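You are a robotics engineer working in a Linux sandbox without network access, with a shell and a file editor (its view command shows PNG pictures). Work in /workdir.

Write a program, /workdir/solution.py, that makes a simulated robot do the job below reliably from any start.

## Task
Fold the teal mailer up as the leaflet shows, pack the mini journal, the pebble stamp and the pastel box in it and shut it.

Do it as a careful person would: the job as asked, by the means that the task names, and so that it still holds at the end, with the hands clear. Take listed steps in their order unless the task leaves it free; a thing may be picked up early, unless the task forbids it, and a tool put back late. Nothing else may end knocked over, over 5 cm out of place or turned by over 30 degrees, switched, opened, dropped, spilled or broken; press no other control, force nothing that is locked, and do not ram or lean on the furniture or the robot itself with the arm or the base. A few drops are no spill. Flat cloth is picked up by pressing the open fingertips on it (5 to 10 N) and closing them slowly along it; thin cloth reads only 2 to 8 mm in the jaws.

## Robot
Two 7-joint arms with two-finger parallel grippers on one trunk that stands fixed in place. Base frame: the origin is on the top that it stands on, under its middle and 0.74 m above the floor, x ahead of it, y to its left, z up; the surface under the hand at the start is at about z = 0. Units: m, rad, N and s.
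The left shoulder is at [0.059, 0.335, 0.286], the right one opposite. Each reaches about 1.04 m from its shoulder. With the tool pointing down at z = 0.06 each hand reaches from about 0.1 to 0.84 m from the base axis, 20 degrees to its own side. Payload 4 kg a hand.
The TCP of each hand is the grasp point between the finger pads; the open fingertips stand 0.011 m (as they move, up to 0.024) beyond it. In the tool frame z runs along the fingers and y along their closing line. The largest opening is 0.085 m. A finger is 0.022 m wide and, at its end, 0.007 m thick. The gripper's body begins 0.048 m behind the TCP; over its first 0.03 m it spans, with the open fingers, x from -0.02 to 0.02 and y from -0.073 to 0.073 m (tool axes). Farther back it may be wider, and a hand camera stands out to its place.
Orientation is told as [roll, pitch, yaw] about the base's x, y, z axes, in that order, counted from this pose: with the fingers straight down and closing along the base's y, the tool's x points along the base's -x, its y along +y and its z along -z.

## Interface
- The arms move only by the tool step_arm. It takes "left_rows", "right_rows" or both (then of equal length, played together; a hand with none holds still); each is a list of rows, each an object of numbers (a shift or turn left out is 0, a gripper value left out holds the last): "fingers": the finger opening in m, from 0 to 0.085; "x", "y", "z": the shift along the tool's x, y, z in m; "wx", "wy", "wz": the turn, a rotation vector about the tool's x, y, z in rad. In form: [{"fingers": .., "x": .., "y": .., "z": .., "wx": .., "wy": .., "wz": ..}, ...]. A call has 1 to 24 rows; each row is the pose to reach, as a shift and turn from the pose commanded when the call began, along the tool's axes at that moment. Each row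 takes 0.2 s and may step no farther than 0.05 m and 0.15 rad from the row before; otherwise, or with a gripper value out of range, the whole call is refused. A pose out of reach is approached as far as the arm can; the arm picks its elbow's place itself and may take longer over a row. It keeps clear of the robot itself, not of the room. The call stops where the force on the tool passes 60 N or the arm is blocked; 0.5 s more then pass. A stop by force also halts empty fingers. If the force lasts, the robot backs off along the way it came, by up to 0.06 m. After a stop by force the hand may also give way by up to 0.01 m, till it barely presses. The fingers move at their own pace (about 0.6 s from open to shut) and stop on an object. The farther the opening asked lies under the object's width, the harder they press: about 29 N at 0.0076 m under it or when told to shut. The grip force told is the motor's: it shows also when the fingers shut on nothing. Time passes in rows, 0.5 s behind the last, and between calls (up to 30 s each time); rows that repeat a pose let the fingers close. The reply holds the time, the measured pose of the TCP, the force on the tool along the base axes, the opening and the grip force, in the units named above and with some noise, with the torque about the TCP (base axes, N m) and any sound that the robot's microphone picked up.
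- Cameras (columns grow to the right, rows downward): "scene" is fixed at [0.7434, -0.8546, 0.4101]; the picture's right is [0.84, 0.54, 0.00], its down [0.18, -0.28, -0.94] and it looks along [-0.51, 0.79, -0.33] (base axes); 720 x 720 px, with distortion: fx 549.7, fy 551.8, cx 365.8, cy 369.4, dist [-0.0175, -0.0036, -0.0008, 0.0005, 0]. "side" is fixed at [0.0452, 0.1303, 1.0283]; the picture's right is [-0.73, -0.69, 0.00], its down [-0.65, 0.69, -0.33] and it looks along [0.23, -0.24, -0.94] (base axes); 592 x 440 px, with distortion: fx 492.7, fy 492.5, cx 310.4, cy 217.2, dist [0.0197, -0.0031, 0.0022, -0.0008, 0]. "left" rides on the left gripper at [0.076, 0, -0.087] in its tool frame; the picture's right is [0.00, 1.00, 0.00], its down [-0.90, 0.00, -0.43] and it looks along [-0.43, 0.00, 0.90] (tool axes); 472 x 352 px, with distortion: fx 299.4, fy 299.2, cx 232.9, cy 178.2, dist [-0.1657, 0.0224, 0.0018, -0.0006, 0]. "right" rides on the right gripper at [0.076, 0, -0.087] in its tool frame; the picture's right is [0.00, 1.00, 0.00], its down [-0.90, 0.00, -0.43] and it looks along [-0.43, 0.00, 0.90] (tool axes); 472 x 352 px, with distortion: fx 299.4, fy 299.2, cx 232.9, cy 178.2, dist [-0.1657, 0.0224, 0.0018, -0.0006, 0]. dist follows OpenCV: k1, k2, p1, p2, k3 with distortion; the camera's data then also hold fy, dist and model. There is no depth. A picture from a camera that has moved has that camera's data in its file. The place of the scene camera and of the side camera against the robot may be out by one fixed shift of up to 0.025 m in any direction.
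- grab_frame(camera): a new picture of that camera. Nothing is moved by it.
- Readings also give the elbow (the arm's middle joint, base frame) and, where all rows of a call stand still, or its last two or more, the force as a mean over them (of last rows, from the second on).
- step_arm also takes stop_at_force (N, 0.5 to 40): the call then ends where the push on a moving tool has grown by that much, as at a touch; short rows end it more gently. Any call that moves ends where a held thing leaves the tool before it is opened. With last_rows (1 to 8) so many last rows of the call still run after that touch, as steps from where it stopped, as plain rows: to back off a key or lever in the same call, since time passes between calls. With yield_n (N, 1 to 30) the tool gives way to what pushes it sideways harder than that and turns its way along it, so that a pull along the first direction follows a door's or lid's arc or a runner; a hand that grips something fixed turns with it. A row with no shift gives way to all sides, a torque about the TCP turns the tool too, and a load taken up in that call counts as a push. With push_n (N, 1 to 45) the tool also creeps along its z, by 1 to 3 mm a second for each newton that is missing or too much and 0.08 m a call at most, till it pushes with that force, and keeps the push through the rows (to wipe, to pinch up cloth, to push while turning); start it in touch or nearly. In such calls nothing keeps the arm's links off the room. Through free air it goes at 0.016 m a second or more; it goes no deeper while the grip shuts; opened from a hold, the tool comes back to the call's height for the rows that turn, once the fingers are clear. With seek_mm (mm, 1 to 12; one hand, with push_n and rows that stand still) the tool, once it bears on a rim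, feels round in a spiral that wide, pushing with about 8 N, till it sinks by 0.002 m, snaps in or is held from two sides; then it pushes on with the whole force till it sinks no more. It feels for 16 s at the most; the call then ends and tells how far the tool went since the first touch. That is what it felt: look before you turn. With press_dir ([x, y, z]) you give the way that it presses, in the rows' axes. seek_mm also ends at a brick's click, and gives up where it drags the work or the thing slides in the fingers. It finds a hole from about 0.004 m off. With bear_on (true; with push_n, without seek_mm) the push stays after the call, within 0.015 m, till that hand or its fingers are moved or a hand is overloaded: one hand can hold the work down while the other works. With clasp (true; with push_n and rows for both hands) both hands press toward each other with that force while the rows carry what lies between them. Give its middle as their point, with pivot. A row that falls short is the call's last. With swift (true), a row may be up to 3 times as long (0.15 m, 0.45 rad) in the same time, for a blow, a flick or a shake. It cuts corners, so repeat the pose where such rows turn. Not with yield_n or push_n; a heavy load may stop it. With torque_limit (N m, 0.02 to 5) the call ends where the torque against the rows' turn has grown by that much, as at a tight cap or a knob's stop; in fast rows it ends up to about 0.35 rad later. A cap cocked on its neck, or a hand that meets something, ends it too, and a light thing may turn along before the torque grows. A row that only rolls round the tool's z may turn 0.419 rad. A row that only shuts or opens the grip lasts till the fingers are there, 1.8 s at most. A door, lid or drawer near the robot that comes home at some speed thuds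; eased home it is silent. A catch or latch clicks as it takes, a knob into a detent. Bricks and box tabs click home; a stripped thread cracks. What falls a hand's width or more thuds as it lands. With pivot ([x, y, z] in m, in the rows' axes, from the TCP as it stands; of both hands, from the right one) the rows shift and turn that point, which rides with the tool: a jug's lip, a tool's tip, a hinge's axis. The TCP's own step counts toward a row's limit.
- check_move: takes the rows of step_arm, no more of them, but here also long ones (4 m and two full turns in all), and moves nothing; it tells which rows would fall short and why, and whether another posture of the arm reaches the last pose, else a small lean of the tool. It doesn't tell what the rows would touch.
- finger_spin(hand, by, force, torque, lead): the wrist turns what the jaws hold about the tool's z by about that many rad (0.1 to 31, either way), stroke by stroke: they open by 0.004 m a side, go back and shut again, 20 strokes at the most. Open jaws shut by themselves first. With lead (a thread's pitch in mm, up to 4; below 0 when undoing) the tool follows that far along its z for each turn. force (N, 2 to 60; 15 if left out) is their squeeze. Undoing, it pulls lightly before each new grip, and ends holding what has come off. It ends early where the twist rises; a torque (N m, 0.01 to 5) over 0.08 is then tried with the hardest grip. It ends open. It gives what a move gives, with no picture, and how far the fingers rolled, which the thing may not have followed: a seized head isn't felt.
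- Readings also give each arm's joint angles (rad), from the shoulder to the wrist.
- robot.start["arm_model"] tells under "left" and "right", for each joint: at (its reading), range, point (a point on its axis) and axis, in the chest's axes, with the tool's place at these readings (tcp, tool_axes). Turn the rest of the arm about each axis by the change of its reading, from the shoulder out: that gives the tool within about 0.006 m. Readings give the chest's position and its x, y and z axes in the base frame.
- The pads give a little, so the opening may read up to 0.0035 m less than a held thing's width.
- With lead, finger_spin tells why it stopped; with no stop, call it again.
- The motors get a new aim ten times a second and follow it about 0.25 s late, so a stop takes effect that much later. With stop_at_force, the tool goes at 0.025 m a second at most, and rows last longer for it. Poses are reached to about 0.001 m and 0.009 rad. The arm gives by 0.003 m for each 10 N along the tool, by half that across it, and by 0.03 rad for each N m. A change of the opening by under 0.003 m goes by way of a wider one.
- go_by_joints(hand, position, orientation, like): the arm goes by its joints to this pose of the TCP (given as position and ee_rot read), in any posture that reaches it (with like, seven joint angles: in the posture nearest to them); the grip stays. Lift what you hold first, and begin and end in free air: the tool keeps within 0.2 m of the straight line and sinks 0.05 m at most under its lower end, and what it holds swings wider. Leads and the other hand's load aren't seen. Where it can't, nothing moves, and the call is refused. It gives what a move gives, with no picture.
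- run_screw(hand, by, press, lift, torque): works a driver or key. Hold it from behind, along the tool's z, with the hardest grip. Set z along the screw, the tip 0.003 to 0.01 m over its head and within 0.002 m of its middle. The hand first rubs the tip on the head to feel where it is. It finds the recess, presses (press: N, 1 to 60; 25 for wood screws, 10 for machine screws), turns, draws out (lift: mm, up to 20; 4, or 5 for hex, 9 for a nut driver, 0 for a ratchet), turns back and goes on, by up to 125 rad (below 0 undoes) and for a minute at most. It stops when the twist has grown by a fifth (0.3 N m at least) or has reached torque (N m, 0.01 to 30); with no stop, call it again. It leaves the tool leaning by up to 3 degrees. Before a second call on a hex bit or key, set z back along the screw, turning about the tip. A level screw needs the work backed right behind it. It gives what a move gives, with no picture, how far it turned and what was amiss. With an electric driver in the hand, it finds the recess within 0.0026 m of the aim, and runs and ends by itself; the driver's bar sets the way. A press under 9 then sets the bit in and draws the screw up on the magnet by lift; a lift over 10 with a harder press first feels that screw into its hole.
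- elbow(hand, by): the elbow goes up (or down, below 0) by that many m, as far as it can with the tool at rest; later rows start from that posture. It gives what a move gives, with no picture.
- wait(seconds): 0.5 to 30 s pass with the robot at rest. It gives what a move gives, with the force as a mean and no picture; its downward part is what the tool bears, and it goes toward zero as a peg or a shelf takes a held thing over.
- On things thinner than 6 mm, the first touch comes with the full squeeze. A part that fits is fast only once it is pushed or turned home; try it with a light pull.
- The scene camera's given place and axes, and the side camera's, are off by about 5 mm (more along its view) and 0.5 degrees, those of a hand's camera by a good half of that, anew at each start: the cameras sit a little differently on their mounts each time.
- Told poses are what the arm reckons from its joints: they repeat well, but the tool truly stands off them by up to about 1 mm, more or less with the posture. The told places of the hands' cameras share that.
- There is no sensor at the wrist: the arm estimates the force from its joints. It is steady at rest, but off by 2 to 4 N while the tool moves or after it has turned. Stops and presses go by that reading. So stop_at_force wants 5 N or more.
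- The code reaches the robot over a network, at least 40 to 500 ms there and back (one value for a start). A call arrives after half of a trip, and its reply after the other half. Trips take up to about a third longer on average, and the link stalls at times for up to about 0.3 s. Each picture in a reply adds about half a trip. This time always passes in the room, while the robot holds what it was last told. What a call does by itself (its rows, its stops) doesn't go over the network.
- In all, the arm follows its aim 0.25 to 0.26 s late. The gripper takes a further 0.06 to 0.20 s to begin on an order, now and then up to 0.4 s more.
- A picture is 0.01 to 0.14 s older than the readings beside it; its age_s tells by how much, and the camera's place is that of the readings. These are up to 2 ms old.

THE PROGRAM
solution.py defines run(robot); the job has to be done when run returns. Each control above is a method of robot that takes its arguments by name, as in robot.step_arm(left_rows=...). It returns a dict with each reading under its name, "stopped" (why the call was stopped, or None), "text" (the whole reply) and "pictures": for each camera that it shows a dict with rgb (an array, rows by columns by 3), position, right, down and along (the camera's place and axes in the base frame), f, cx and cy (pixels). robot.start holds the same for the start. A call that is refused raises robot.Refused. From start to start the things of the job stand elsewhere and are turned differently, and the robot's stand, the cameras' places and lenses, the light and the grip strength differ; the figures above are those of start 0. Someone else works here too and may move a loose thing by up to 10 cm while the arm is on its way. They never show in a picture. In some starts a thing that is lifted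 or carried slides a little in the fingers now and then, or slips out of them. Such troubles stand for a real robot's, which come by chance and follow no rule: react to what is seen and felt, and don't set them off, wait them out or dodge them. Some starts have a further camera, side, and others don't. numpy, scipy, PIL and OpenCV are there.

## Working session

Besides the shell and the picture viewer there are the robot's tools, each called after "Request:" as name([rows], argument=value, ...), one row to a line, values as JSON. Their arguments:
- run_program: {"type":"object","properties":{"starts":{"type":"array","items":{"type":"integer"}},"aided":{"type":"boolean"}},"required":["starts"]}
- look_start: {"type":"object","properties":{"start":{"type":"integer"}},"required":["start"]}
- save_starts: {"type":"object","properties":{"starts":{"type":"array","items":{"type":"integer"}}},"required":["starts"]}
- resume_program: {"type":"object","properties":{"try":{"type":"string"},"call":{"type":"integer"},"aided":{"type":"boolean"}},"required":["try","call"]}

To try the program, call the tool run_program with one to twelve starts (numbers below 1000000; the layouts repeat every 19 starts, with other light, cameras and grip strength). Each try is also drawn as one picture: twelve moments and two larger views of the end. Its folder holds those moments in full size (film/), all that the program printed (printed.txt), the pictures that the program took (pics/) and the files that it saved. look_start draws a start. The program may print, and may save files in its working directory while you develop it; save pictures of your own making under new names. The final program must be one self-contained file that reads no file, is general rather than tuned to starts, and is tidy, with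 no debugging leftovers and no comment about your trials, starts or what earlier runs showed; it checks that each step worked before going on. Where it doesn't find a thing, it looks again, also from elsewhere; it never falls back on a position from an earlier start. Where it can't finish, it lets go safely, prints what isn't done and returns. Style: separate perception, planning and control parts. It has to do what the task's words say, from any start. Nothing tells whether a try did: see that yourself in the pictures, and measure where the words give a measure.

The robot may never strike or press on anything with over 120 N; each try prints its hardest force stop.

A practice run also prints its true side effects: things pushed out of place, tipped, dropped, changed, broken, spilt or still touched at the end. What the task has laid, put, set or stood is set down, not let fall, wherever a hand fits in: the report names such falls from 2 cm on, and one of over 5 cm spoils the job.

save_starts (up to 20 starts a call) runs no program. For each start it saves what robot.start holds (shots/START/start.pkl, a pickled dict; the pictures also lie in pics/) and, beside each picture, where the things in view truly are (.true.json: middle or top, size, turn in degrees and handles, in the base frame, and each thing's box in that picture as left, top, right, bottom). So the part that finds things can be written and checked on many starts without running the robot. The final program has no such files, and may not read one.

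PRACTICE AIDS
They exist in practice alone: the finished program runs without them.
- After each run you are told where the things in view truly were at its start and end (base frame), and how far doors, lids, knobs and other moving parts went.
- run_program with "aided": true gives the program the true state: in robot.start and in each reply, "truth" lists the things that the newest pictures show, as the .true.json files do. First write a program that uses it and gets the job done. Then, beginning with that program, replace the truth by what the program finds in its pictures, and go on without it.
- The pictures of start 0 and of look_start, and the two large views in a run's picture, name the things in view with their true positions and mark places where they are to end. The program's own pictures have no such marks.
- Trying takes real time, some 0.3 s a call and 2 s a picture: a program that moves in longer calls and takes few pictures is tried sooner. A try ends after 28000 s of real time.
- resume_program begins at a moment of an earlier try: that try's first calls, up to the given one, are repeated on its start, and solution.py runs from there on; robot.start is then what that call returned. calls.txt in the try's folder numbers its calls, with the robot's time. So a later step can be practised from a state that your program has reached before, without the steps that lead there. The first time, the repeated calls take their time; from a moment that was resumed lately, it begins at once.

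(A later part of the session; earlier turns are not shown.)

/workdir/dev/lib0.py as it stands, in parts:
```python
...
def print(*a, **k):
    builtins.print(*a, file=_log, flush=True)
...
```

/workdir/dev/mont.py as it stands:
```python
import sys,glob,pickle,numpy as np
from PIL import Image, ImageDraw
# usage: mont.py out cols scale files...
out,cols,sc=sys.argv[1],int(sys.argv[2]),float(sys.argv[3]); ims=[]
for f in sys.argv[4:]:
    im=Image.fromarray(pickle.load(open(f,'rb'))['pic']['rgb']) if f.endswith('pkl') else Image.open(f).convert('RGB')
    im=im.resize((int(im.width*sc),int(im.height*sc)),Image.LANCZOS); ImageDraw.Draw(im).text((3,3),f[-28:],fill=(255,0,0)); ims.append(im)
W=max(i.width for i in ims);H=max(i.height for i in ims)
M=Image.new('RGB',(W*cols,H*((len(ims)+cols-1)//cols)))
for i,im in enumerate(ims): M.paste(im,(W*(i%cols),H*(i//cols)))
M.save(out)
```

```bash
cd /workdir && ls -la . src sim dev && cat src/a_head.py
```

```text
.:
total 48
drwxr-xr-x 10 agent agent 4096 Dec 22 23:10 .
drwxr-xr-x 22 root  root  4096 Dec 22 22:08 ..
drwxr-xr-x  2 agent agent 4096 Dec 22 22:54 dev
drwxr-xr-x  2 agent agent 4096 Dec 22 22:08 pics
drwxr-xr-x 15 agent agent 4096 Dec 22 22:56 runs
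drwxr-xr-x 21 agent agent 4096 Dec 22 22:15 shots
drwxr-xr-x  2 agent agent 4096 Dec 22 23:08 sim
-rw-r--r--  1 agent agent 7211 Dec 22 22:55 solution.py
drwxr-xr-x  2 agent agent 4096 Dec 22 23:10 src
drwxr-xr-x  3 agent agent 4096 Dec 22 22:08 start0
drwxr-xr-x  2 agent agent 4096 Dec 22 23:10 tmp

dev:
total 72
drwxr-xr-x  2 agent agent 4096 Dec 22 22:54 .
drwxr-xr-x 10 agent agent 4096 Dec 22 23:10 ..
-rw-r--r--  1 agent agent 1054 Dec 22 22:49 arm.py
-rw-r--r--  1 agent agent 1314 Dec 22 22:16 e1.py
-rw-r--r--  1 agent agent 1807 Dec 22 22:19 e2.py
-rw-r--r--  1 agent agent 1759 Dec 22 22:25 e3.py
-rw-r--r--  1 agent agent 2006 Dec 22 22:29 e4.py
-rw-r--r--  1 agent agent 1600 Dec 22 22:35 e5.py
-rw-r--r--  1 agent agent 2116 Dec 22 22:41 e6.py
-rw-r--r--  1 agent agent 3491 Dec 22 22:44 e7.py
-rw-r--r--  1 agent agent 3774 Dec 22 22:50 e8.py
-rw-r--r--  1 agent agent 1395 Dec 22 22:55 e9.py
-rwxr-xr-x  1 agent agent  127 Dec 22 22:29 lg
-rw-r--r--  1 agent agent 5816 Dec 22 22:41 lib0.py
-rw-r--r--  1 agent agent  649 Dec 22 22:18 mont.py
-rw-r--r--  1 agent agent 1400 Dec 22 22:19 ut.py

sim:
total 52
drwxr-xr-x  2 agent agent  4096 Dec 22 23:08 .
drwxr-xr-x 10 agent agent  4096 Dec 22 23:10 ..
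-rw-r--r--  1 agent agent  2644 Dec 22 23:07 bench.py
-rwxr-xr-x  1 agent agent    65 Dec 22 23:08 flt
-rw-r--r--  1 agent agent   456 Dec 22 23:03 t0.py
-rw-r--r--  1 agent agent  1777 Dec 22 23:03 t1.py
-rw-r--r--  1 agent agent  1576 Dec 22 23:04 t2.py
-rw-r--r--  1 agent agent  3363 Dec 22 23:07 t3.py
-rw-r--r--  1 agent agent  2033 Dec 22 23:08 t4.py
-rw-r--r--  1 agent agent 14388 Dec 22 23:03 world.py

src:
total 24
drwxr-xr-x  2 agent agent 4096 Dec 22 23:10 .
drwxr-xr-x 10 agent agent 4096 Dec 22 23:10 ..
-rw-r--r--  1 agent agent 3025 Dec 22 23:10 a_head.py
-rw-r--r--  1 agent agent 9480 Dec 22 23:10 b_models.py
"""Fold the teal mailer, pack the three things in it and shut it.

One hand holds the card down while the other makes a fold. Creases are bent past
their final angle and held there, because the card springs back. When the arms
cannot make a fold where the mailer lies, the mailer is slid to a better place.

Mailer frame: origin under the middle of its floor, X towards the front wall,
Z up. The card and the strokes on it are given in mm and degrees, all else in m
and rad.
"""
import itertools
import re
from dataclasses import dataclass, field, replace

import cv2
import numpy as np
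from scipy import ndimage, sparse
from scipy.sparse.csgraph import dijkstra
from scipy.spatial import cKDTree
from scipy.spatial.transform import Rotation

HANDS = ("left", "right")
MM = 0.001
X, Y, Z = np.eye(3)


class Setback(Exception):
    """A step did not work; it may be tried again."""


class GiveUp(Exception):
    """The job cannot be finished."""


# ======================================================================
# Geometry
# ======================================================================

def other(hand):
    return HANDS[hand == "left"]


def norm(v):
    return np.sqrt(dot(v, v))


def dot(a, b):
    return np.einsum("...i,...i->...", a, b)


def unit(v):
    return v / np.maximum(norm(v), 1e-9)[..., None]


def wrap(angle):
    return (angle + np.pi) % (2 * np.pi) - np.pi


def polar(radius, degrees):
    return radius * np.array([np.cos(np.radians(degrees)), np.sin(np.radians(degrees))])


def rotation(vector):
    return Rotation.from_rotvec(vector).as_matrix()


def turn_between(a, b):
    """Rotation vector, in the axes of a, that turns a into b."""
    return Rotation.from_matrix(a.T @ b).as_rotvec()


def angle_about(a, b, axis):
    return np.arctan2(dot(np.cross(a, b), axis), dot(a, b))


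def upright(camera_side):
    """Tool axes with the fingers straight down and the camera on the given side."""
    return np.column_stack([camera_side, np.cross(-Z, camera_side), -Z])


def lean(toward, degrees):
    """Rotation that tips the top of an upright tool toward a level direction."""
    return rotation(np.cross(Z, toward) * np.radians(degrees))


def heading(degrees):
    return np.append(polar(1.0, degrees), 0.0)


def frame_of(place):
    """Origin and axes of places (x, y, yaw) on the table."""
    place = np.asarray(place, float)
    return place * [1, 1, 0], rotation(place * [0, 0, 1])


def to_world(place, points):
    origin, axes = frame_of(place)
    return points @ np.swapaxes(axes, -1, -2) + origin[..., None, :]


def along_outline(polygon, spacing):
    """Points at about the given spacing round a polygon, and the direction of their edges."""
    points, directions = [], []
    for a, b in zip(polygon, np.roll(polygon, -1, axis=0)):
        count = max(1, round(norm(b - a) / spacing))
        points += [a + (b - a) * (i + 0.5) / count for i in range(count)]
        directions += [unit(b - a)] * count
    return np.array(points), np.array(directions)
```

```bash
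cd /workdir && cat src/b_models.py
```

```text
# ======================================================================
# Models of the mailer and of the robot
# ======================================================================

CARD = 3.0
HALF_DEPTH = 56.5
WALL = 63.0
EAR_CREASE = 95.0
SIDE_CREASE = 98.2
WALL_TOP = 6.9
INNER_WALL = 60.4
LID = 110.0
WING_CREASE = 87.2
TUCK = 56.0
SIDES = {1: "right", -1: "left"}


@dataclass
class Panel:
    """A piece of the flat blank; its crease runs through `crease`, across `outward`."""
    parent: str
    crease: np.ndarray
    outward: np.ndarray
    outline: list


def blank_panels():
    def rectangle(x0, x1, y0, y1):
        return [(x0, y0), (x1, y0), (x1, y1), (x0, y1)]

    rim = HALF_DEPTH + WALL
    fold = rim + LID
    top = SIDE_CREASE + WALL
    inner = top + WALL_TOP
    ear = [(4, 0), (4, 49), (8, 53), (46.2, 53), (60.5, 27.5), (62, 0)]
    wing = [(2, 0), (7, 15), (15, 27), (25, 36), (50, 53), (83, 53), (102, 0)]
    tuck = [(0, 81), (34, 81), (45, 78), (53, 70), (TUCK, 59)]
    tuck += [(u, -v) for u, v in reversed(tuck)]
    panels = {
        "floor": Panel(None, None, None, rectangle(-HALF_DEPTH, HALF_DEPTH, -SIDE_CREASE, SIDE_CREASE)),
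        "front wall": Panel("floor", X * HALF_DEPTH, X, rectangle(HALF_DEPTH, rim, -EAR_CREASE, EAR_CREASE)),
        "back wall": Panel("floor", -X * HALF_DEPTH, -X, rectangle(-HALF_DEPTH, -rim, -EAR_CREASE, EAR_CREASE)),
        "lid": Panel("back wall", -X * rim, -X, rectangle(-rim, -fold, -WING_CREASE, WING_CREASE)),
        "tuck flap": Panel("lid", -X * fold, -X, [(-fold - u, v) for u, v in tuck]),
    }
    for s, side in SIDES.items():
        for e, end in ((1, "front"), (-1, "back")):
            outline = [(e * (HALF_DEPTH + u), s * (EAR_CREASE + v)) for u, v in ear]
            panels[f"{side} {end} ear"] = Panel(f"{end} wall", s * Y * EAR_CREASE, s * Y, outline)
        edge = s * (inner + INNER_WALL)
        panels[f"{side} outer wall"] = Panel(
            "floor", s * Y * SIDE_CREASE, s * Y, rectangle(-57.7, 57.7, s * SIDE_CREASE, s * top))
        panels[f"{side} wall top"] = Panel(
            f"{side} outer wall", s * Y * top, s * Y, rectangle(-53.5, 53.5, s * top, s * inner))
        panels[f"{side} inner wall"] = Panel(
            f"{side} wall top", s * Y * inner, s * Y,
            [(-53.5, s * inner), (53.5, s * inner), (50.5, edge), (-50.5, edge)])
        panels[f"{side} lid wing"] = Panel(
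            "lid", s * Y * WING_CREASE, s * Y, [(-rim - u, s * (WING_CREASE + v)) for u, v in wing])
    return panels


PANELS = blank_panels()
CREASES = [name for name in PANELS if name != "floor"]


def panel_frames(folds):
    """For each panel, the rotation and shift (m) from the flat blank to the folded mailer."""
    frames = {"floor": (np.eye(3), np.zeros(3))}
    for name in CREASES:
        panel = PANELS[name]
        axes, shift = frames[panel.parent]
        pivot = (panel.crease + Z * CARD / 2) * MM
        bend = cv2.Rodrigues(np.cross(panel.outward, Z) * np.radians(folds.get(name, 0.0)))[0]
        frames[name] = (axes @ bend, shift + axes @ (pivot - bend @ pivot))
    return frames


def panel_corners(name):
    """Corners (m) of a panel's middle layer in the flat blank, anticlockwise from above."""
    corners = np.array([(x, y, CARD / 2) for x, y in PANELS[name].outline]) * MM
    return corners if np.cross(corners[1] - corners[0], corners[2] - corners[1])[2] > 0 else corners[::-1]


def card_points(folds):
    """Points (m, mailer frame) spread over all panels."""
    cloud = []
    for name, (axes, shift) in panel_frames(folds).items():
        rim, _ = along_outline(panel_corners(name), 0.02)
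        cloud.append(np.vstack([rim, (rim[::2] + rim.mean(0)) / 2]) @ axes.T + shift)
    return np.vstack(cloud)


FINGER_HALF_WIDTH = 11.0
FINGER_THICKNESS = 7.0
WIDE_OPEN = 85.0
TOOL_AT_REST = np.diag([-1.0, 1.0, -1.0])
HAND_BALLS = np.array([
    (0, 0, 0.008, 0.016), (0, 0, -0.02, 0.024), (0, 0.043, -0.058, 0.024), (0, -0.043, -0.058, 0.024),
    (0.078, 0, -0.1, 0.026), (0.055, 0.025, -0.16, 0.025), (0.055, -0.025, -0.16, 0.025),
    (-0.005, 0, -0.105, 0.047), (0, 0, -0.17, 0.044), (0, 0, -0.24, 0.048)])
ARM_RADII = np.r_[HAND_BALLS[:, 3], [0.055, 0.048, 0.048, 0.065], [0.055] * 3]


def fingertip_lead(opening):
    """How far (mm) the fingertips stand beyond the TCP at an opening (mm)."""
    return np.sqrt(57.5 ** 2 - (opening / 2 - 5.7) ** 2) - 33.0


class Arm:
    """Kinematics of one arm."""

    def __init__(self, model, chest):
        self.reference = np.array(model["at"])
        self.low, self.high = np.array(model["range"]).T
        self.points = np.array(model["point"]) + chest
        self.axes = unit(np.array(model["axis"]))
        self.tcp = np.array(model["tcp"]) + chest
        self.tool = Rotation.from_matrix(np.array(model["tool_axes"]).T).as_matrix()
        tcp, _, points, axes = self.forward(np.zeros(7))
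        self.signs = np.sign(axes[:, 1] + axes[:, 2])
        self.shoulder = np.append(points[0, :2], points[1, 2])
        self.upper, self.fore, self.hand = np.diff(np.append(points[[1, 3, 5], 2], tcp[2]))

    def forward(self, joints):
        """TCP, tool axes, and a point on and the direction of each joint's axis."""
        axes, shift, points, directions = np.eye(3), np.zeros(3), [], []
        turns = rotation(self.axes * (joints - self.reference)[:, None])
        for point, axis, turn in zip(self.points, self.axes, turns):
            points.append(axes @ point + shift)
            directions.append(axes @ axis)
            shift = shift + axes @ (point - turn @ point)
            axes = axes @ turn
        return axes @ self.tcp + shift, axes @ self.tool, np.array(points), np.array(directions)

    def track(self, joints, tcp, tool):
        """The joint angles nearest to the given ones that reach a pose; None if there are none."""
        joints = np.array(joints, float)
        for _ in range(15):
            at, axes, points, directions = self.forward(joints)
            error = np.r_[tcp - at, axes @ turn_between(axes, tool)]
            if norm(error) < 2e-4:
                return joints if np.all((joints > self.low) & (joints < self.high)) else None
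            jacobian = np.vstack([np.cross(directions, at - points).T, directions.T])
            change = jacobian.T @ np.linalg.solve(jacobian @ jacobian.T + 1e-5 * np.eye(6), error)
            joints += change * min(1.0, 0.3 / np.abs(change).max())
        return None

    def postures(self, tcp, tool, swivel):
        """Closed-form postures for arrays of poses, the elbow swung out of the vertical by `swivel`.

        Gives the joint angles, the balls that wrap the arm and the room (m) left to the arm's limits.
        """
        wrist = tcp - self.hand * tool[..., 2]
        span = norm(wrist - self.shoulder)
        ahead = (wrist - self.shoulder) / span[..., None]
        up = unit(Z - ahead * ahead[..., 2:])
        bulge = np.cos(swivel)[..., None] * up + np.sin(swivel)[..., None] * np.cross(ahead, up)
        length = np.clip(span, 0.2, self.upper + self.fore - 1e-3)[..., None]
        foot = (self.upper ** 2 - self.fore ** 2 + length ** 2) / (2 * length)
        elbow = self.shoulder + foot * ahead + np.sqrt(self.upper ** 2 - foot ** 2) * bulge
        upper, fore = (elbow - self.shoulder) / self.upper, unit(wrist - elbow)
        elbow_axis = np.cross(bulge, ahead)
        shoulder_axis = unit(np.cross(Z, upper))
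        wrist_axis = unit(np.cross(fore, tool[..., 2]))
        joints = self.signs * np.stack([
            angle_about(Y, shoulder_axis, Z), angle_about(Z, upper, shoulder_axis),
            angle_about(shoulder_axis, elbow_axis, upper), angle_about(upper, fore, elbow_axis),
            angle_about(elbow_axis, wrist_axis, fore), angle_about(fore, tool[..., 2], wrist_axis),
            angle_about(wrist_axis, -tool[..., 1], tool[..., 2])], axis=-1)
        slack = np.minimum(self.high - joints, joints - self.low)
        slack[..., 3] = np.abs(joints[..., 5]) - 0.1
        room = np.minimum(0.15 * (slack.min(-1) - 0.08), np.minimum(span - 0.25, 0.728 - span))
        return joints, self.wrap_in_balls(tcp, tool, wrist, elbow), room

    def balls(self, joints):
        tcp, tool, points, _ = self.forward(joints)
        return self.wrap_in_balls(tcp, tool, points[5], points[3])

    def wrap_in_balls(self, tcp, tool, wrist, elbow):
        balls = np.empty(elbow.shape[:-1] + (len(ARM_RADII), 3), np.float32)
        balls[..., :len(HAND_BALLS), :] = tcp[..., None, :] + HAND_BALLS[:, :3] @ np.swapaxes(tool, -1, -2)
        links = [wrist + (elbow - wrist) * t for t in (0, 0.3, 0.62, 1)]
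        links += [elbow + (self.shoulder - elbow) * t for t in (0.25, 0.5, 0.75)]
        for i, point in enumerate(links, len(HAND_BALLS)):
            balls[..., i, :] = point
        return balls


def gap_between_arms(one, another):
    """Least gap between each of the ball sets (..., a, balls, 3) and each of (..., b, balls, 3)."""
    count = len(ARM_RADII)
    p = one.reshape(one.shape[:-3] + (-1, 3))
    q = another.reshape(another.shape[:-3] + (-1, 3))
    squares = dot(p, p)[..., None] + dot(q, q)[..., None, :] - 2 * p @ np.swapaxes(q, -1, -2)
    distances = np.sqrt(np.abs(squares)).reshape(one.shape[:-2] + (count, -1, count))
    near_tool = 0.012 * (np.arange(count) < len(HAND_BALLS) - 1)
    radii = (ARM_RADII - near_tool).astype(np.float32)
    return ((distances - radii[:, None, None]).min(-3) - radii).min(-1)
```

```bash
cd /workdir && cat sim/bench.py sim/t1.py sim/t2.py sim/t3.py sim/t4.py
```

```text
"""Floating-gripper bench: strokes in the mailer frame, mm."""
from world import *
np.set_printoptions(suppress=True,precision=1,linewidth=200)
X,Y,Z=np.eye(3)
def rot(ax,deg): return Rot.from_rotvec(np.asarray(ax,float)*rad(deg)).as_matrix()
def upright(cam): cam=np.asarray(cam,float); return np.column_stack([cam,np.cross(-Z,cam),-Z])
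def lean(toward,deg): return rot(np.cross(Z,toward),deg)
def tiplen(w): return np.sqrt(57.5**2-(w/2-5.7)**2)-33.0
def key(p,R,w=0,at=(0,0),v=30,dwell=0,tag=None):
    return dict(p=(np.asarray(p,float)-R@[at[0],at[1],tiplen(w)])/1000,R=R,w=w/1000,v=v/1000,dwell=dwell,tag=tag)
def polar(r,a): return np.array([r*np.cos(rad(a)),r*np.sin(rad(a))])
class Bench:
    def __init__(s,cam=(90,5),err=(0,0,0),verbose=True,film=True,at=(0,0,.07),span=.4,**k): s.w=World(**k); s.ims=[]; s.cam=cam; s.err=np.array(err)/1000; s.verbose=verbose; s.film=film; s.at=at; s.span=span
    def angs(s):
        A=s.w.ang(); old=s.__dict__.setdefault('old',{}); ch={k:v for k,v in A.items() if abs(v-old.get(k,0))>1.5}; old.update(ch)
        return ' '.join('%s=%.0f'%kv for kv in ch.items())
    def note(s,tag,h='right'):
        o,R=s.w.pose('base')
        mv=np.linalg.norm(o-s.__dict__.get('o',0))>.0015; s.o=o if mv else s.__dict__.get('o',0)
        if s.verbose: print('%-6s'%tag,s.angs(),'| F',s.w.force(h).round(0),*(['box',(o*1000).round(0),round(np.degrees(np.arctan2(R[1,0],R[0,0])))] if mv else []),'|',' '.join(c for c in s.w.contacts(.8).split() if 'world' not in c and 'base-left' not in c).replace('right','r').replace('left','l'))
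        if s.film: s.ims.append(s.w.view(*s.cam,at=s.at,span=s.span,px=200,label=str(tag)))
    def go(s,h,keys,jump=True):
        w=s.w
        if jump:
            w.jump(h,keys[0]['p']+[0,0,1],keys[0]['R']); w.grip[h]=keys[0]['w']; w.wait(.8); w.jump(h,keys[0]['p']+s.err,keys[0]['R'])
        for k in keys:
            p,R=w.cmd[h]; q=k['p']+s.err; dw=Rot.from_matrix(R.T@k['R']).as_rotvec(); n=int(max(1,np.ceil(np.linalg.norm(q-p)/k['v']),np.ceil(np.linalg.norm(dw)/.14))); w0=w.grip[h]
            for i in range(1,n+1): w.row({h:(p+(q-p)*i/n,R@Rot.from_rotvec(dw*i/n).as_matrix(),w0+(k['w']-w0)*i/n)})
            if k['dwell']: w.wait(k['dwell'])
            if k['tag'] is not None: s.note(k['tag'],h)
        w.wait(.5)
    def away(s,h): s.w.jump(h,[0,.5 if h=='left' else -.5,.5],upright(X))
    def save(s,cols=6): sheet(s.ims,'/workdir/tmp/a.png',cols)
def hold(x,y,R,z=3,depth=19):
    at=(-11*np.sign(round(R[2,0],3)),-7*np.sign(round(R[2,1],3))); p=np.array([x,y,z],float)
    return [key(p-R[:,2]*90,R,0,at),key(p+Z*4,R,0,at),key(p-Z*depth,R,0,at,v=8)]
from bench import *
def edge_tool(out,along,side,flip=1):
    a=np.cross(Z,out)
    def k(d,z,tilt=0,**kw):
        R=lean(out,tilt)@lean(a,side)@upright(out*flip)
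        return key(out*d+a*along+Z*z,R,0,(-11*flip,-7*np.sign(round(R[2,1],3))),**kw)
    return k
def prise(k,hinge,L,top=55,d=9):
    ks=[k(hinge+L+7,40),k(hinge+L+7,4),k(hinge+L+6,-1.5,v=8),k(hinge+L-d,-3.2,v=8,tag='in')]
    for a in np.linspace(0,top,9)[1:]:
        x,z=polar(L-d,a)+polar(3,a-90); ks.append(k(hinge+x,1.5+z,tag='lift' if a==top else None))
    return ks
def press(k,hinge,r,a,z0=1.5,**kw):
    x,z=polar(r,a)+polar(1.5,a-90); return k(hinge+x,z0+z,**kw)
def front(along=45,side=0,top=146):
    k=edge_tool(X,along,side)
    return prise(k,56.5,63)+[press(k,56.5,52,a) for a in(68,85,100,115,128,138)]+[press(k,56.5,52,top,dwell=9,tag='over')]+[press(k,56.5,54,a) for a in(125,100,75,55)]+[k(100,90,tag='rel',dwell=.5)]
def back(along=-45,side=0,top=146,tl=18):
    k=edge_tool(-X,along,side)
    ks=prise(k,229.5,56)+[k(246,40),k(232,42,tag='seat')]
    for a in(22,32,42,52,62,72): x,z=polar(186,a); ks.append(k(56.5+x,z,np.interp(a,[30,70],[0,tl]),tag=a if a%20==2 else None))
    ks+=[k(100,135,tl,tag='d1'),k(82,90,tl,tag='d2'),k(72,52,tl,tag='d3')]
    return ks+[press(k,56.5,52,a,tilt=tl,tag=a if a==115 else None) for a in(85,100,115,128,138)]+[press(k,56.5,52,top,tilt=tl,dwell=9,tag='over')]+[press(k,56.5,52,a,tilt=tl) for a in(125,100)]+[k(80,60,tl,tag='r1'),k(150,150,tl),k(190,230,tl,tag='rel',dwell=.5)]
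if __name__=='__main__':
    b=Bench(at=(-.06,0,.12),span=.46,cam=(95,8))
    b.go('left',hold(-25,-55,lean(-Y,15)@upright(-Y))); b.go('right',front()); b.away('right')
    b.go('left',hold(28,-65,lean(X,12)@upright(X))); b.go('right',back(along=-50,side=-15)); b.save()
from t1 import *
def prise_tuck(along=0,side=0):
    k=edge_tool(-X,along,side)
    return prise(k,229.5,56)+[press(k,229.5,45,a) for a in(68,85,100)]+[press(k,229.5,45,108,dwell=1,tag='over'),k(240,52),k(285,55),k(285,80,tag='rel')]
def pull(y=0,cam=1,side=0,top=108):
    def k(x,z,tilt=0,w=0,**kw): return key([x,y,z],lean(X,tilt)@lean(Y,side)@upright(Y*cam),w,**kw)
    ks=[k(-243,75,w=80),k(-243,33,w=80),k(-231,30,w=25,v=5),k(-229.5,30,w=0,dwell=.6,tag='grip')]
    for a in np.linspace(0,top,10)[1:]:
        x,z=polar(np.interp(a,[0,40],[173,176]),a); t=np.interp(a,[70,110],[0,15]); u=polar(28.5,90+t)
        ks.append(k(-56.5-x-u[0],1.5+z+u[1],t,tag=int(a) if int(a)%36==0 else None))
    ks[-1]['dwell']=3
    for a in(90,75): x,z=polar(174,a); ks.append(k(-56.5-x,30+z))
    return ks+[k(-56.5-x,30+z,w=80,dwell=.5),k(-150,195,w=80),k(-160,240,w=80,tag='rel',dwell=.5)]
def over(along=-50,side=0,top=146,tl=20):
    k=edge_tool(-X,along,side)
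    return [k(190,60,tl),k(150,36,tl,tag='a'),k(100,36,tl,tag='b'),k(80,45,tl)]+[press(k,56.5,52,a,tilt=tl,tag=a if a==115 else None) for a in(85,100,115,128,138)]+[press(k,56.5,52,top,tilt=tl,dwell=9,tag='over')]+[press(k,56.5,52,a,tilt=tl) for a in(125,100)]+[k(80,50,tl),k(150,60,tl,tag='rel',dwell=.5)]
if __name__=='__main__':
    b=Bench(at=(-.1,0,.14),span=.48,cam=(95,8)); b.w.setang(front=83)
    b.go('left',hold(-140,-55,lean(X,15)@upright(X))); b.go('right',prise_tuck(-40)); b.away('right')
    b.go('left',hold(28,-65,lean(X,12)@upright(X))); b.go('right',pull(30)); b.go('right',over(side=-10)); b.save()
from t2 import *
def pull(y=0,cam=1,side=0,top=100):
    def k(x,z,tilt=0,w=0,**kw): return key([x,y,z],lean(X,tilt)@lean(Y,side)@upright(Y*cam),w,**kw)
    def c(a,give=0,**kw):
        x,z=polar(173+give,a); return k(-56.5-x,30+z,**kw)
    ks=[k(-243,75,w=80),k(-243,30,w=80),k(-231,30,w=25,v=5),k(-229.5,30,w=0,dwell=.6)]
    ks+=[c(a,min(5,a/10)) for a in np.linspace(0,top,9)[1:-1]]+[c(top,5,dwell=5,tag='up')]
    return ks+[c(85,2),c(70),c(70,w=80,dwell=.5),k(-135,235,w=80,tag='rel',dwell=.5)]
def over(along=-50,side=0,top=146,tl=35):
    k=edge_tool(-X,along,side)
    return [k(275,200),k(262,100,10)]+[k(56.5+polar(202,a)[0],polar(202,a)[1],min(tl,a*.6),tag=a if a==80 else None) for a in(30,42,55,68,80)]+[k(82,150,tl),k(82,110,tl,tag='a'),k(92,70,tl),k(98,35,tl,tag='b'),k(78,45,tl)]+[press(k,56.5,52,a,tilt=tl,tag=a if a==115 else None) for a in(85,100,115,128,138)]+[press(k,56.5,52,top,tilt=tl,dwell=9,tag='over')]+[press(k,56.5,52,a,tilt=tl) for a in(125,100)]+[k(80,40,tl),k(120,25,tl+10),k(200,25,tl+10,tag='rel',dwell=.5)]
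def ear(sx,sy,top=156,out=25,cam=1,fwd=0):
    R=lean(X,fwd)@lean(Y*sy,out)@upright(X*cam); z=16
    def k(x,y,z=z,**kw): return key([x*sx,y*sy,z],R,0,**kw)
    def c(a,r=38,**kw):
        n=np.array([np.cos(rad(a)),np.sin(rad(a))]); t=np.array([-n[1],n[0]]); p=np.array([58,95])+t*r+n*(1.5+11*abs(n[0])+8*abs(n[1])); return k(*p,**kw)
    return [k(88,190,70),k(84,165),k(82,143),c(0,48),c(30,44)]+[c(a,tag=a if a in(60,120) else None) for a in(60,90,120,138)]+[c(top,dwell=8,tag='over'),c(120),k(20,110),k(20,135),k(20,160,70,tag='rel')]
def prise_side(sy,top=118,tl=20):
    k=edge_tool(Y*sy,0,0)
    return prise(k,164.7,63.8,d=10)+[press(k,164.7,52,a,tilt=tl*(a-55)/(top-55)) for a in(68,85,100)]+[press(k,164.7,52,top,tilt=tl,dwell=1,tag='over'),k(178,58,tl),k(225,58,tl),k(225,85,tl,tag='rel')]
def roll(sy,cam=1,side=0):
    def k(y,z,tilt,w,f=1,**kw):
        R=lean(Y*sy,tilt)@lean(X,side)@upright(X*cam); o=np.sign(R[1,1]*sy)
        return key([0,y*sy,z],R,w,(0,f*o*w/2),**kw)
    def c(a,w=0,**kw):
        y,z=polar(63,a)+polar(6.9,(a+90)/2); return k(98.2+y,1.5+z+28,0,w,0,**kw)
    ks=[k(182,80,0,80,0),k(182,30,0,80,0),k(168,34,0,25,0,v=5),c(0,dwell=.6,tag='grip')]+[c(a,tag=a if a==45 else None) for a in range(15,90,15)]+[c(93,dwell=4,tag='up'),c(75),c(60),c(60,w=50),k(135,135,0,50,0),k(185,135,15,0,tag='rel')]
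    return ks+[k(180,70,35,20),k(160,45,35,30),k(135,45,35,35,tag='a'),k(115,48,35,42,tag='b'),k(100,52,35,50,tag='c'),
            k(100,50,15,45,tag='g'),k(100,40,0,38,tag='h'),k(100,25,0,26,tag='i'),k(100,15,0,20,tag='j'),k(96,15,0,0,dwell=1,tag='shut'),k(110,15,0,30),k(110,90,0,30,tag='rel')]
if __name__=='__main__':
    b=Bench(at=(-.1,0,.14),span=.48,cam=(95,8)); b.w.setang(front=83,tuck=51)
    b.go('left',hold(28,-65,lean(X,12)@upright(X))); b.go('right',pull(30)); b.go('right',over()); b.away('right')
    b.cam=(10,60); b.at=(0,.1,.05); b.span=.33
    b.go('left',hold(5,-40,lean(-Y,15)@upright(-Y))); b.go('right',ear(1,1)); b.go('right',ear(-1,1))
    b.away('right')
    b.cam=(5,12); b.at=(0,.13,.09); b.span=.33
    b.go('left',hold(0,128,lean(-Y,18)@upright(-Y))); b.go('right',prise_side(1)); b.away('right')
    b.go('left',hold(5,-40,lean(-Y,15)@upright(-Y)))
    b.cam=(5,25); b.at=(0,.11,.07); b.span=.26
    b.go('right',roll(1)); b.save(8); print(b.w.sounds)
from t3 import *
def erect(b,lid=-40,**k):
    b.w.setang(front=(88,82),back=(88,80),lid=lid,**{p+n:(90,r) for n in'RL' for p,r in(('fe',87),('be',87),('ow',48),('top',42),('iw',42))},**k); b.w.d.eq_active[:]=1
def wing(sy,cam=1,tl=40,gap=24):
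    R=lean(Y*sy,tl)@upright(Y*sy*cam); o=np.sign(R[0,1])
    def k(x,y,z,w,f,**kw): return key([x,y*sy,z],R,w,(0,f*o*w/2),**kw)
    return [k(-135,190,130,0,1),k(-130,116,88,0,1),k(-90,116,100,0,1,tag='a'),k(-55,116,112,0,1,tag='b'),k(-58,108,118,15,-1,tag='c'),k(-58,92,122,30,-1,tag='d'),k(-58,70,125,34,-1,tag='e'),k(-58,52,126,30,-1,tag='f'),k(-58,36,126,gap,-1,dwell=9,tag='over'),
            k(-58,55,126,38,-1),k(-58,85,126,42,-1),k(-58,130,150,42,-1,tag='rel')]
def shut(y=0,cam=1,side=0):
    def k(x,z,tilt,w,f=0,**kw):
        R=lean(X,tilt)@lean(Y,side)@upright(Y*cam); return key([x,y,z],R,w,(0,f*np.sign(R[0,1])*w/2),**kw)
    def P(L,T,r,n=0): return np.array([-58,64.5])+polar(110,90-L)+polar(r,90-L-T)+polar(n,180-L-T)
    ks=[k(-70,250,0,80),k(-70,205,0,80),k(*P(0,0,30),0,0,dwell=.8,tag='grip')]+[k(*P(-50*t,90*t,30),40*t,0) for t in(.33,.66)]+[k(*P(-50,90,30),40,0,tag='crease'),k(*P(-15,45,30),30,0),k(*P(-15,45,30),30,60),k(*P(-15,45,70),30,60),k(-110,240,10,0,tag='rel')]
    ks+=[k(-105,185,0,0),k(*P(0,42,36,5),0,0,tag='a')]+[k(*P(L,T,36,1.5),t,w,1,tag=L) for L,T,t,w in((20,52,0,10),(40,66,0,30),(52,85,5,50),(57,100,12,60),(61,109,18,60),(66,109,20,58),(71,107,20,58))]
    return ks+[k(-3,76,10,70,-1,tag='down'),k(10,69,0,70,-1),k(25,61,0,60,-1,dwell=8,tag='press'),k(25,130,0,60,-1,dwell=2,tag='rel')]
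if __name__=='__main__':
    b=Bench(at=(-.04,0.05,.13),span=.28,cam=(-25,55)); erect(b)
    b.go('left',hold(12,-30,lean(-Y,22)@upright(-Y))); b.go('right',wing(1)); b.away('right'); b.film=False
    b.go('left',hold(12,30,lean(Y,22)@upright(Y))); b.go('right',wing(-1)); b.away('right'); b.film=True; b.cam=(-85,8)
    ks=shut(-30,-1); b.go('right',ks[:10]); b.go('left',hold(15,109,lean(Y,25)@upright(Y),62,14)); b.go('right',shut(0,-1)[9:]); b.save(8)
```

View /workdir/start0/pics/000_scene.png

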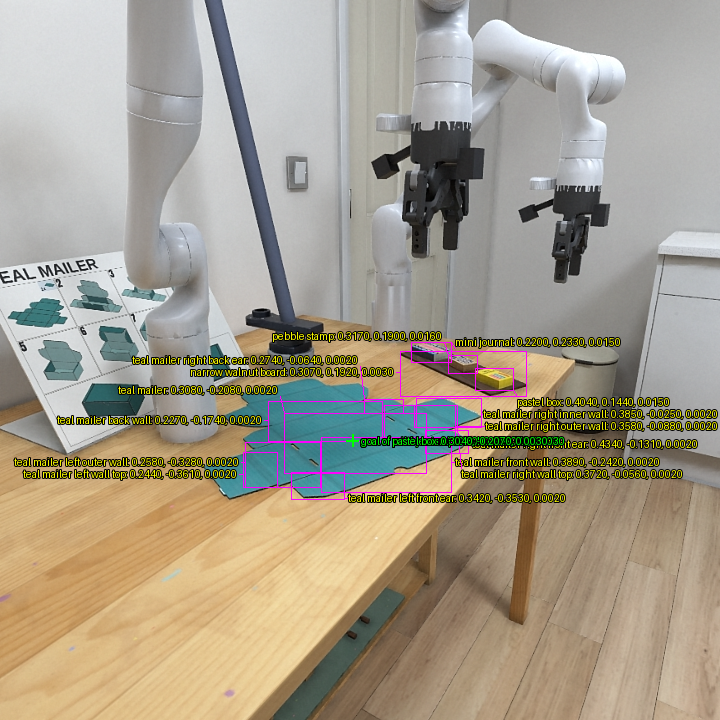

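```bash
cd /workdir && cat dev/ut.py && python3 - <<'E'
import pickle,json,glob
s=pickle.load(open('shots/0/start.pkl','rb'))
print(list(s.keys()))
print(glob.glob('shots/0/pics/*'))
t=json.load(open(glob.glob('shots/0/pics/*side*.true.json')[0]))
print(type(t), t.keys() if isinstance(t,dict) else '')
for x in (t['things'] if isinstance(t,dict) else t):
    if 'wall' not in x['name'] and 'ear' not in x['name']: print(x)
E
python3 dev/mont.py tmp/a.png 3 0.62 shots/{1,4,10,12,14,18}/pics/*side.png
```

```text
import numpy as np, cv2, pickle
def project(pic,P):
    P=np.asarray(P,float); d=P-pic['position']
    z=d@pic['along']; x=d@pic['right']/z; y=d@pic['down']/z
    k1,k2,p1,p2,k3=pic.get('dist',[0]*5); r2=x*x+y*y; f=1+k1*r2+k2*r2*r2+k3*r2**3
    xd=x*f+2*p1*x*y+p2*(r2+2*x*x); yd=y*f+p1*(r2+2*y*y)+2*p2*x*y
    return np.stack([pic['f']*xd+pic['cx'],pic.get('fy',pic['f'])*yd+pic['cy']],-1)
def ortho(pic,o,ex,ey,xr,yr,res,grid=None):
    xs=np.arange(xr[0],xr[1],res); ys=np.arange(yr[0],yr[1],res)
    P=np.asarray(o)+xs[None,:,None]*np.asarray(ex)+ys[:,None,None]*np.asarray(ey)
    uv=project(pic,P).astype(np.float32)
    im=cv2.remap(pic['rgb'],uv[...,0],uv[...,1],cv2.INTER_CUBIC)
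    if grid:
        ov=im.copy()
        for x in np.arange(np.ceil(xr[0]/grid),xr[1]/grid)*grid:
            u=int(round((x-xr[0])/res)); cv2.line(ov,(u,0),(u,im.shape[0]),(255,0,0),1)
        for y in np.arange(np.ceil(yr[0]/grid),yr[1]/grid)*grid:
            u=int(round((y-yr[0])/res)); cv2.line(ov,(0,u),(im.shape[1],u),(255,0,0),1)
        im=cv2.addWeighted(im,.75,ov,.25,0)
        for x in np.arange(np.ceil(xr[0]/grid/2),xr[1]/grid/2)*grid*2:
            cv2.putText(im,'%d'%round(x*1000),(int((x-xr[0])/res),10),0,.35,(255,0,0))
        for y in np.arange(np.ceil(yr[0]/grid/2),yr[1]/grid/2)*grid*2:
            cv2.putText(im,'%d'%round(y*1000),(0,int((y-yr[0])/res)),0,.35,(255,0,0))
    return im
['stopped', 'text', 'time', 'left_position', 'left_ee_rot', 'left_force', 'left_wrist_torque', 'left_gripper_width', 'left_gripper_force', 'left_joint angles', 'left_elbow', 'right_position', 'right_ee_rot', 'right_force', 'right_wrist_torque', 'right_gripper_width', 'right_gripper_force', 'right_joint angles', 'right_elbow', 'chest position', 'chest axes', 'pictures', 'arm_model']
['shots/0/pics/000_scene.png', 'shots/0/pics/000_left.json', 'shots/0/pics/000_left.png', 'shots/0/pics/000_side.true.json', 'shots/0/pics/000_scene.json', 'shots/0/pics/000_scene.true.json', 'shots/0/pics/000_right.true.json', 'shots/0/pics/000_right.png', 'shots/0/pics/000_left.true.json', 'shots/0/pics/000_side.json', 'shots/0/pics/000_right.json', 'shots/0/pics/000_side.png']
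<class 'dict'> dict_keys(['time_s', 'things'])
{'name': 'teal mailer', 'centre': [0.308, -0.208, 0.002], 'size': [0.196, 0.113, 0.003], 'yaw': 67.0, 'tilt': 0, 'foot_top_z': [0.0, 0.003], 'box': [279, 159, 380, 236]}
{'name': 'mini journal', 'centre': [0.22, 0.233, 0.015], 'size': [0.055, 0.078, 0.018], 'yaw': 69.0, 'tilt': 0, 'foot_top_z': [0.006, 0.024], 'box': [187, 350, 230, 401]}
{'name': 'teal mailer inside', 'top': [0.304, -0.207, 0.003], 'size': [0.152, 0.086], 'yaw': 67.0}
{'name': 'pebble stamp', 'centre': [0.317, 0.19, 0.016], 'size': [0.036, 0.056, 0.019], 'yaw': 60.0, 'tilt': 0, 'foot_top_z': [0.006, 0.025], 'box': [180, 308, 204, 341]}
{'name': 'pastel box', 'centre': [0.404, 0.144, 0.015], 'size': [0.04, 0.066, 0.018], 'yaw': 68.0, 'tilt': 0, 'foot_top_z': [0.006, 0.024], 'box': [165, 260, 195, 298]}
{'name': 'narrow walnut board', 'centre': [0.307, 0.192, 0.003], 'size': [0.1, 0.3, 0.006], 'yaw': 65.0, 'tilt': 0, 'foot_top_z': [0.0, 0.006], 'box': [152, 254, 242, 413]}
```

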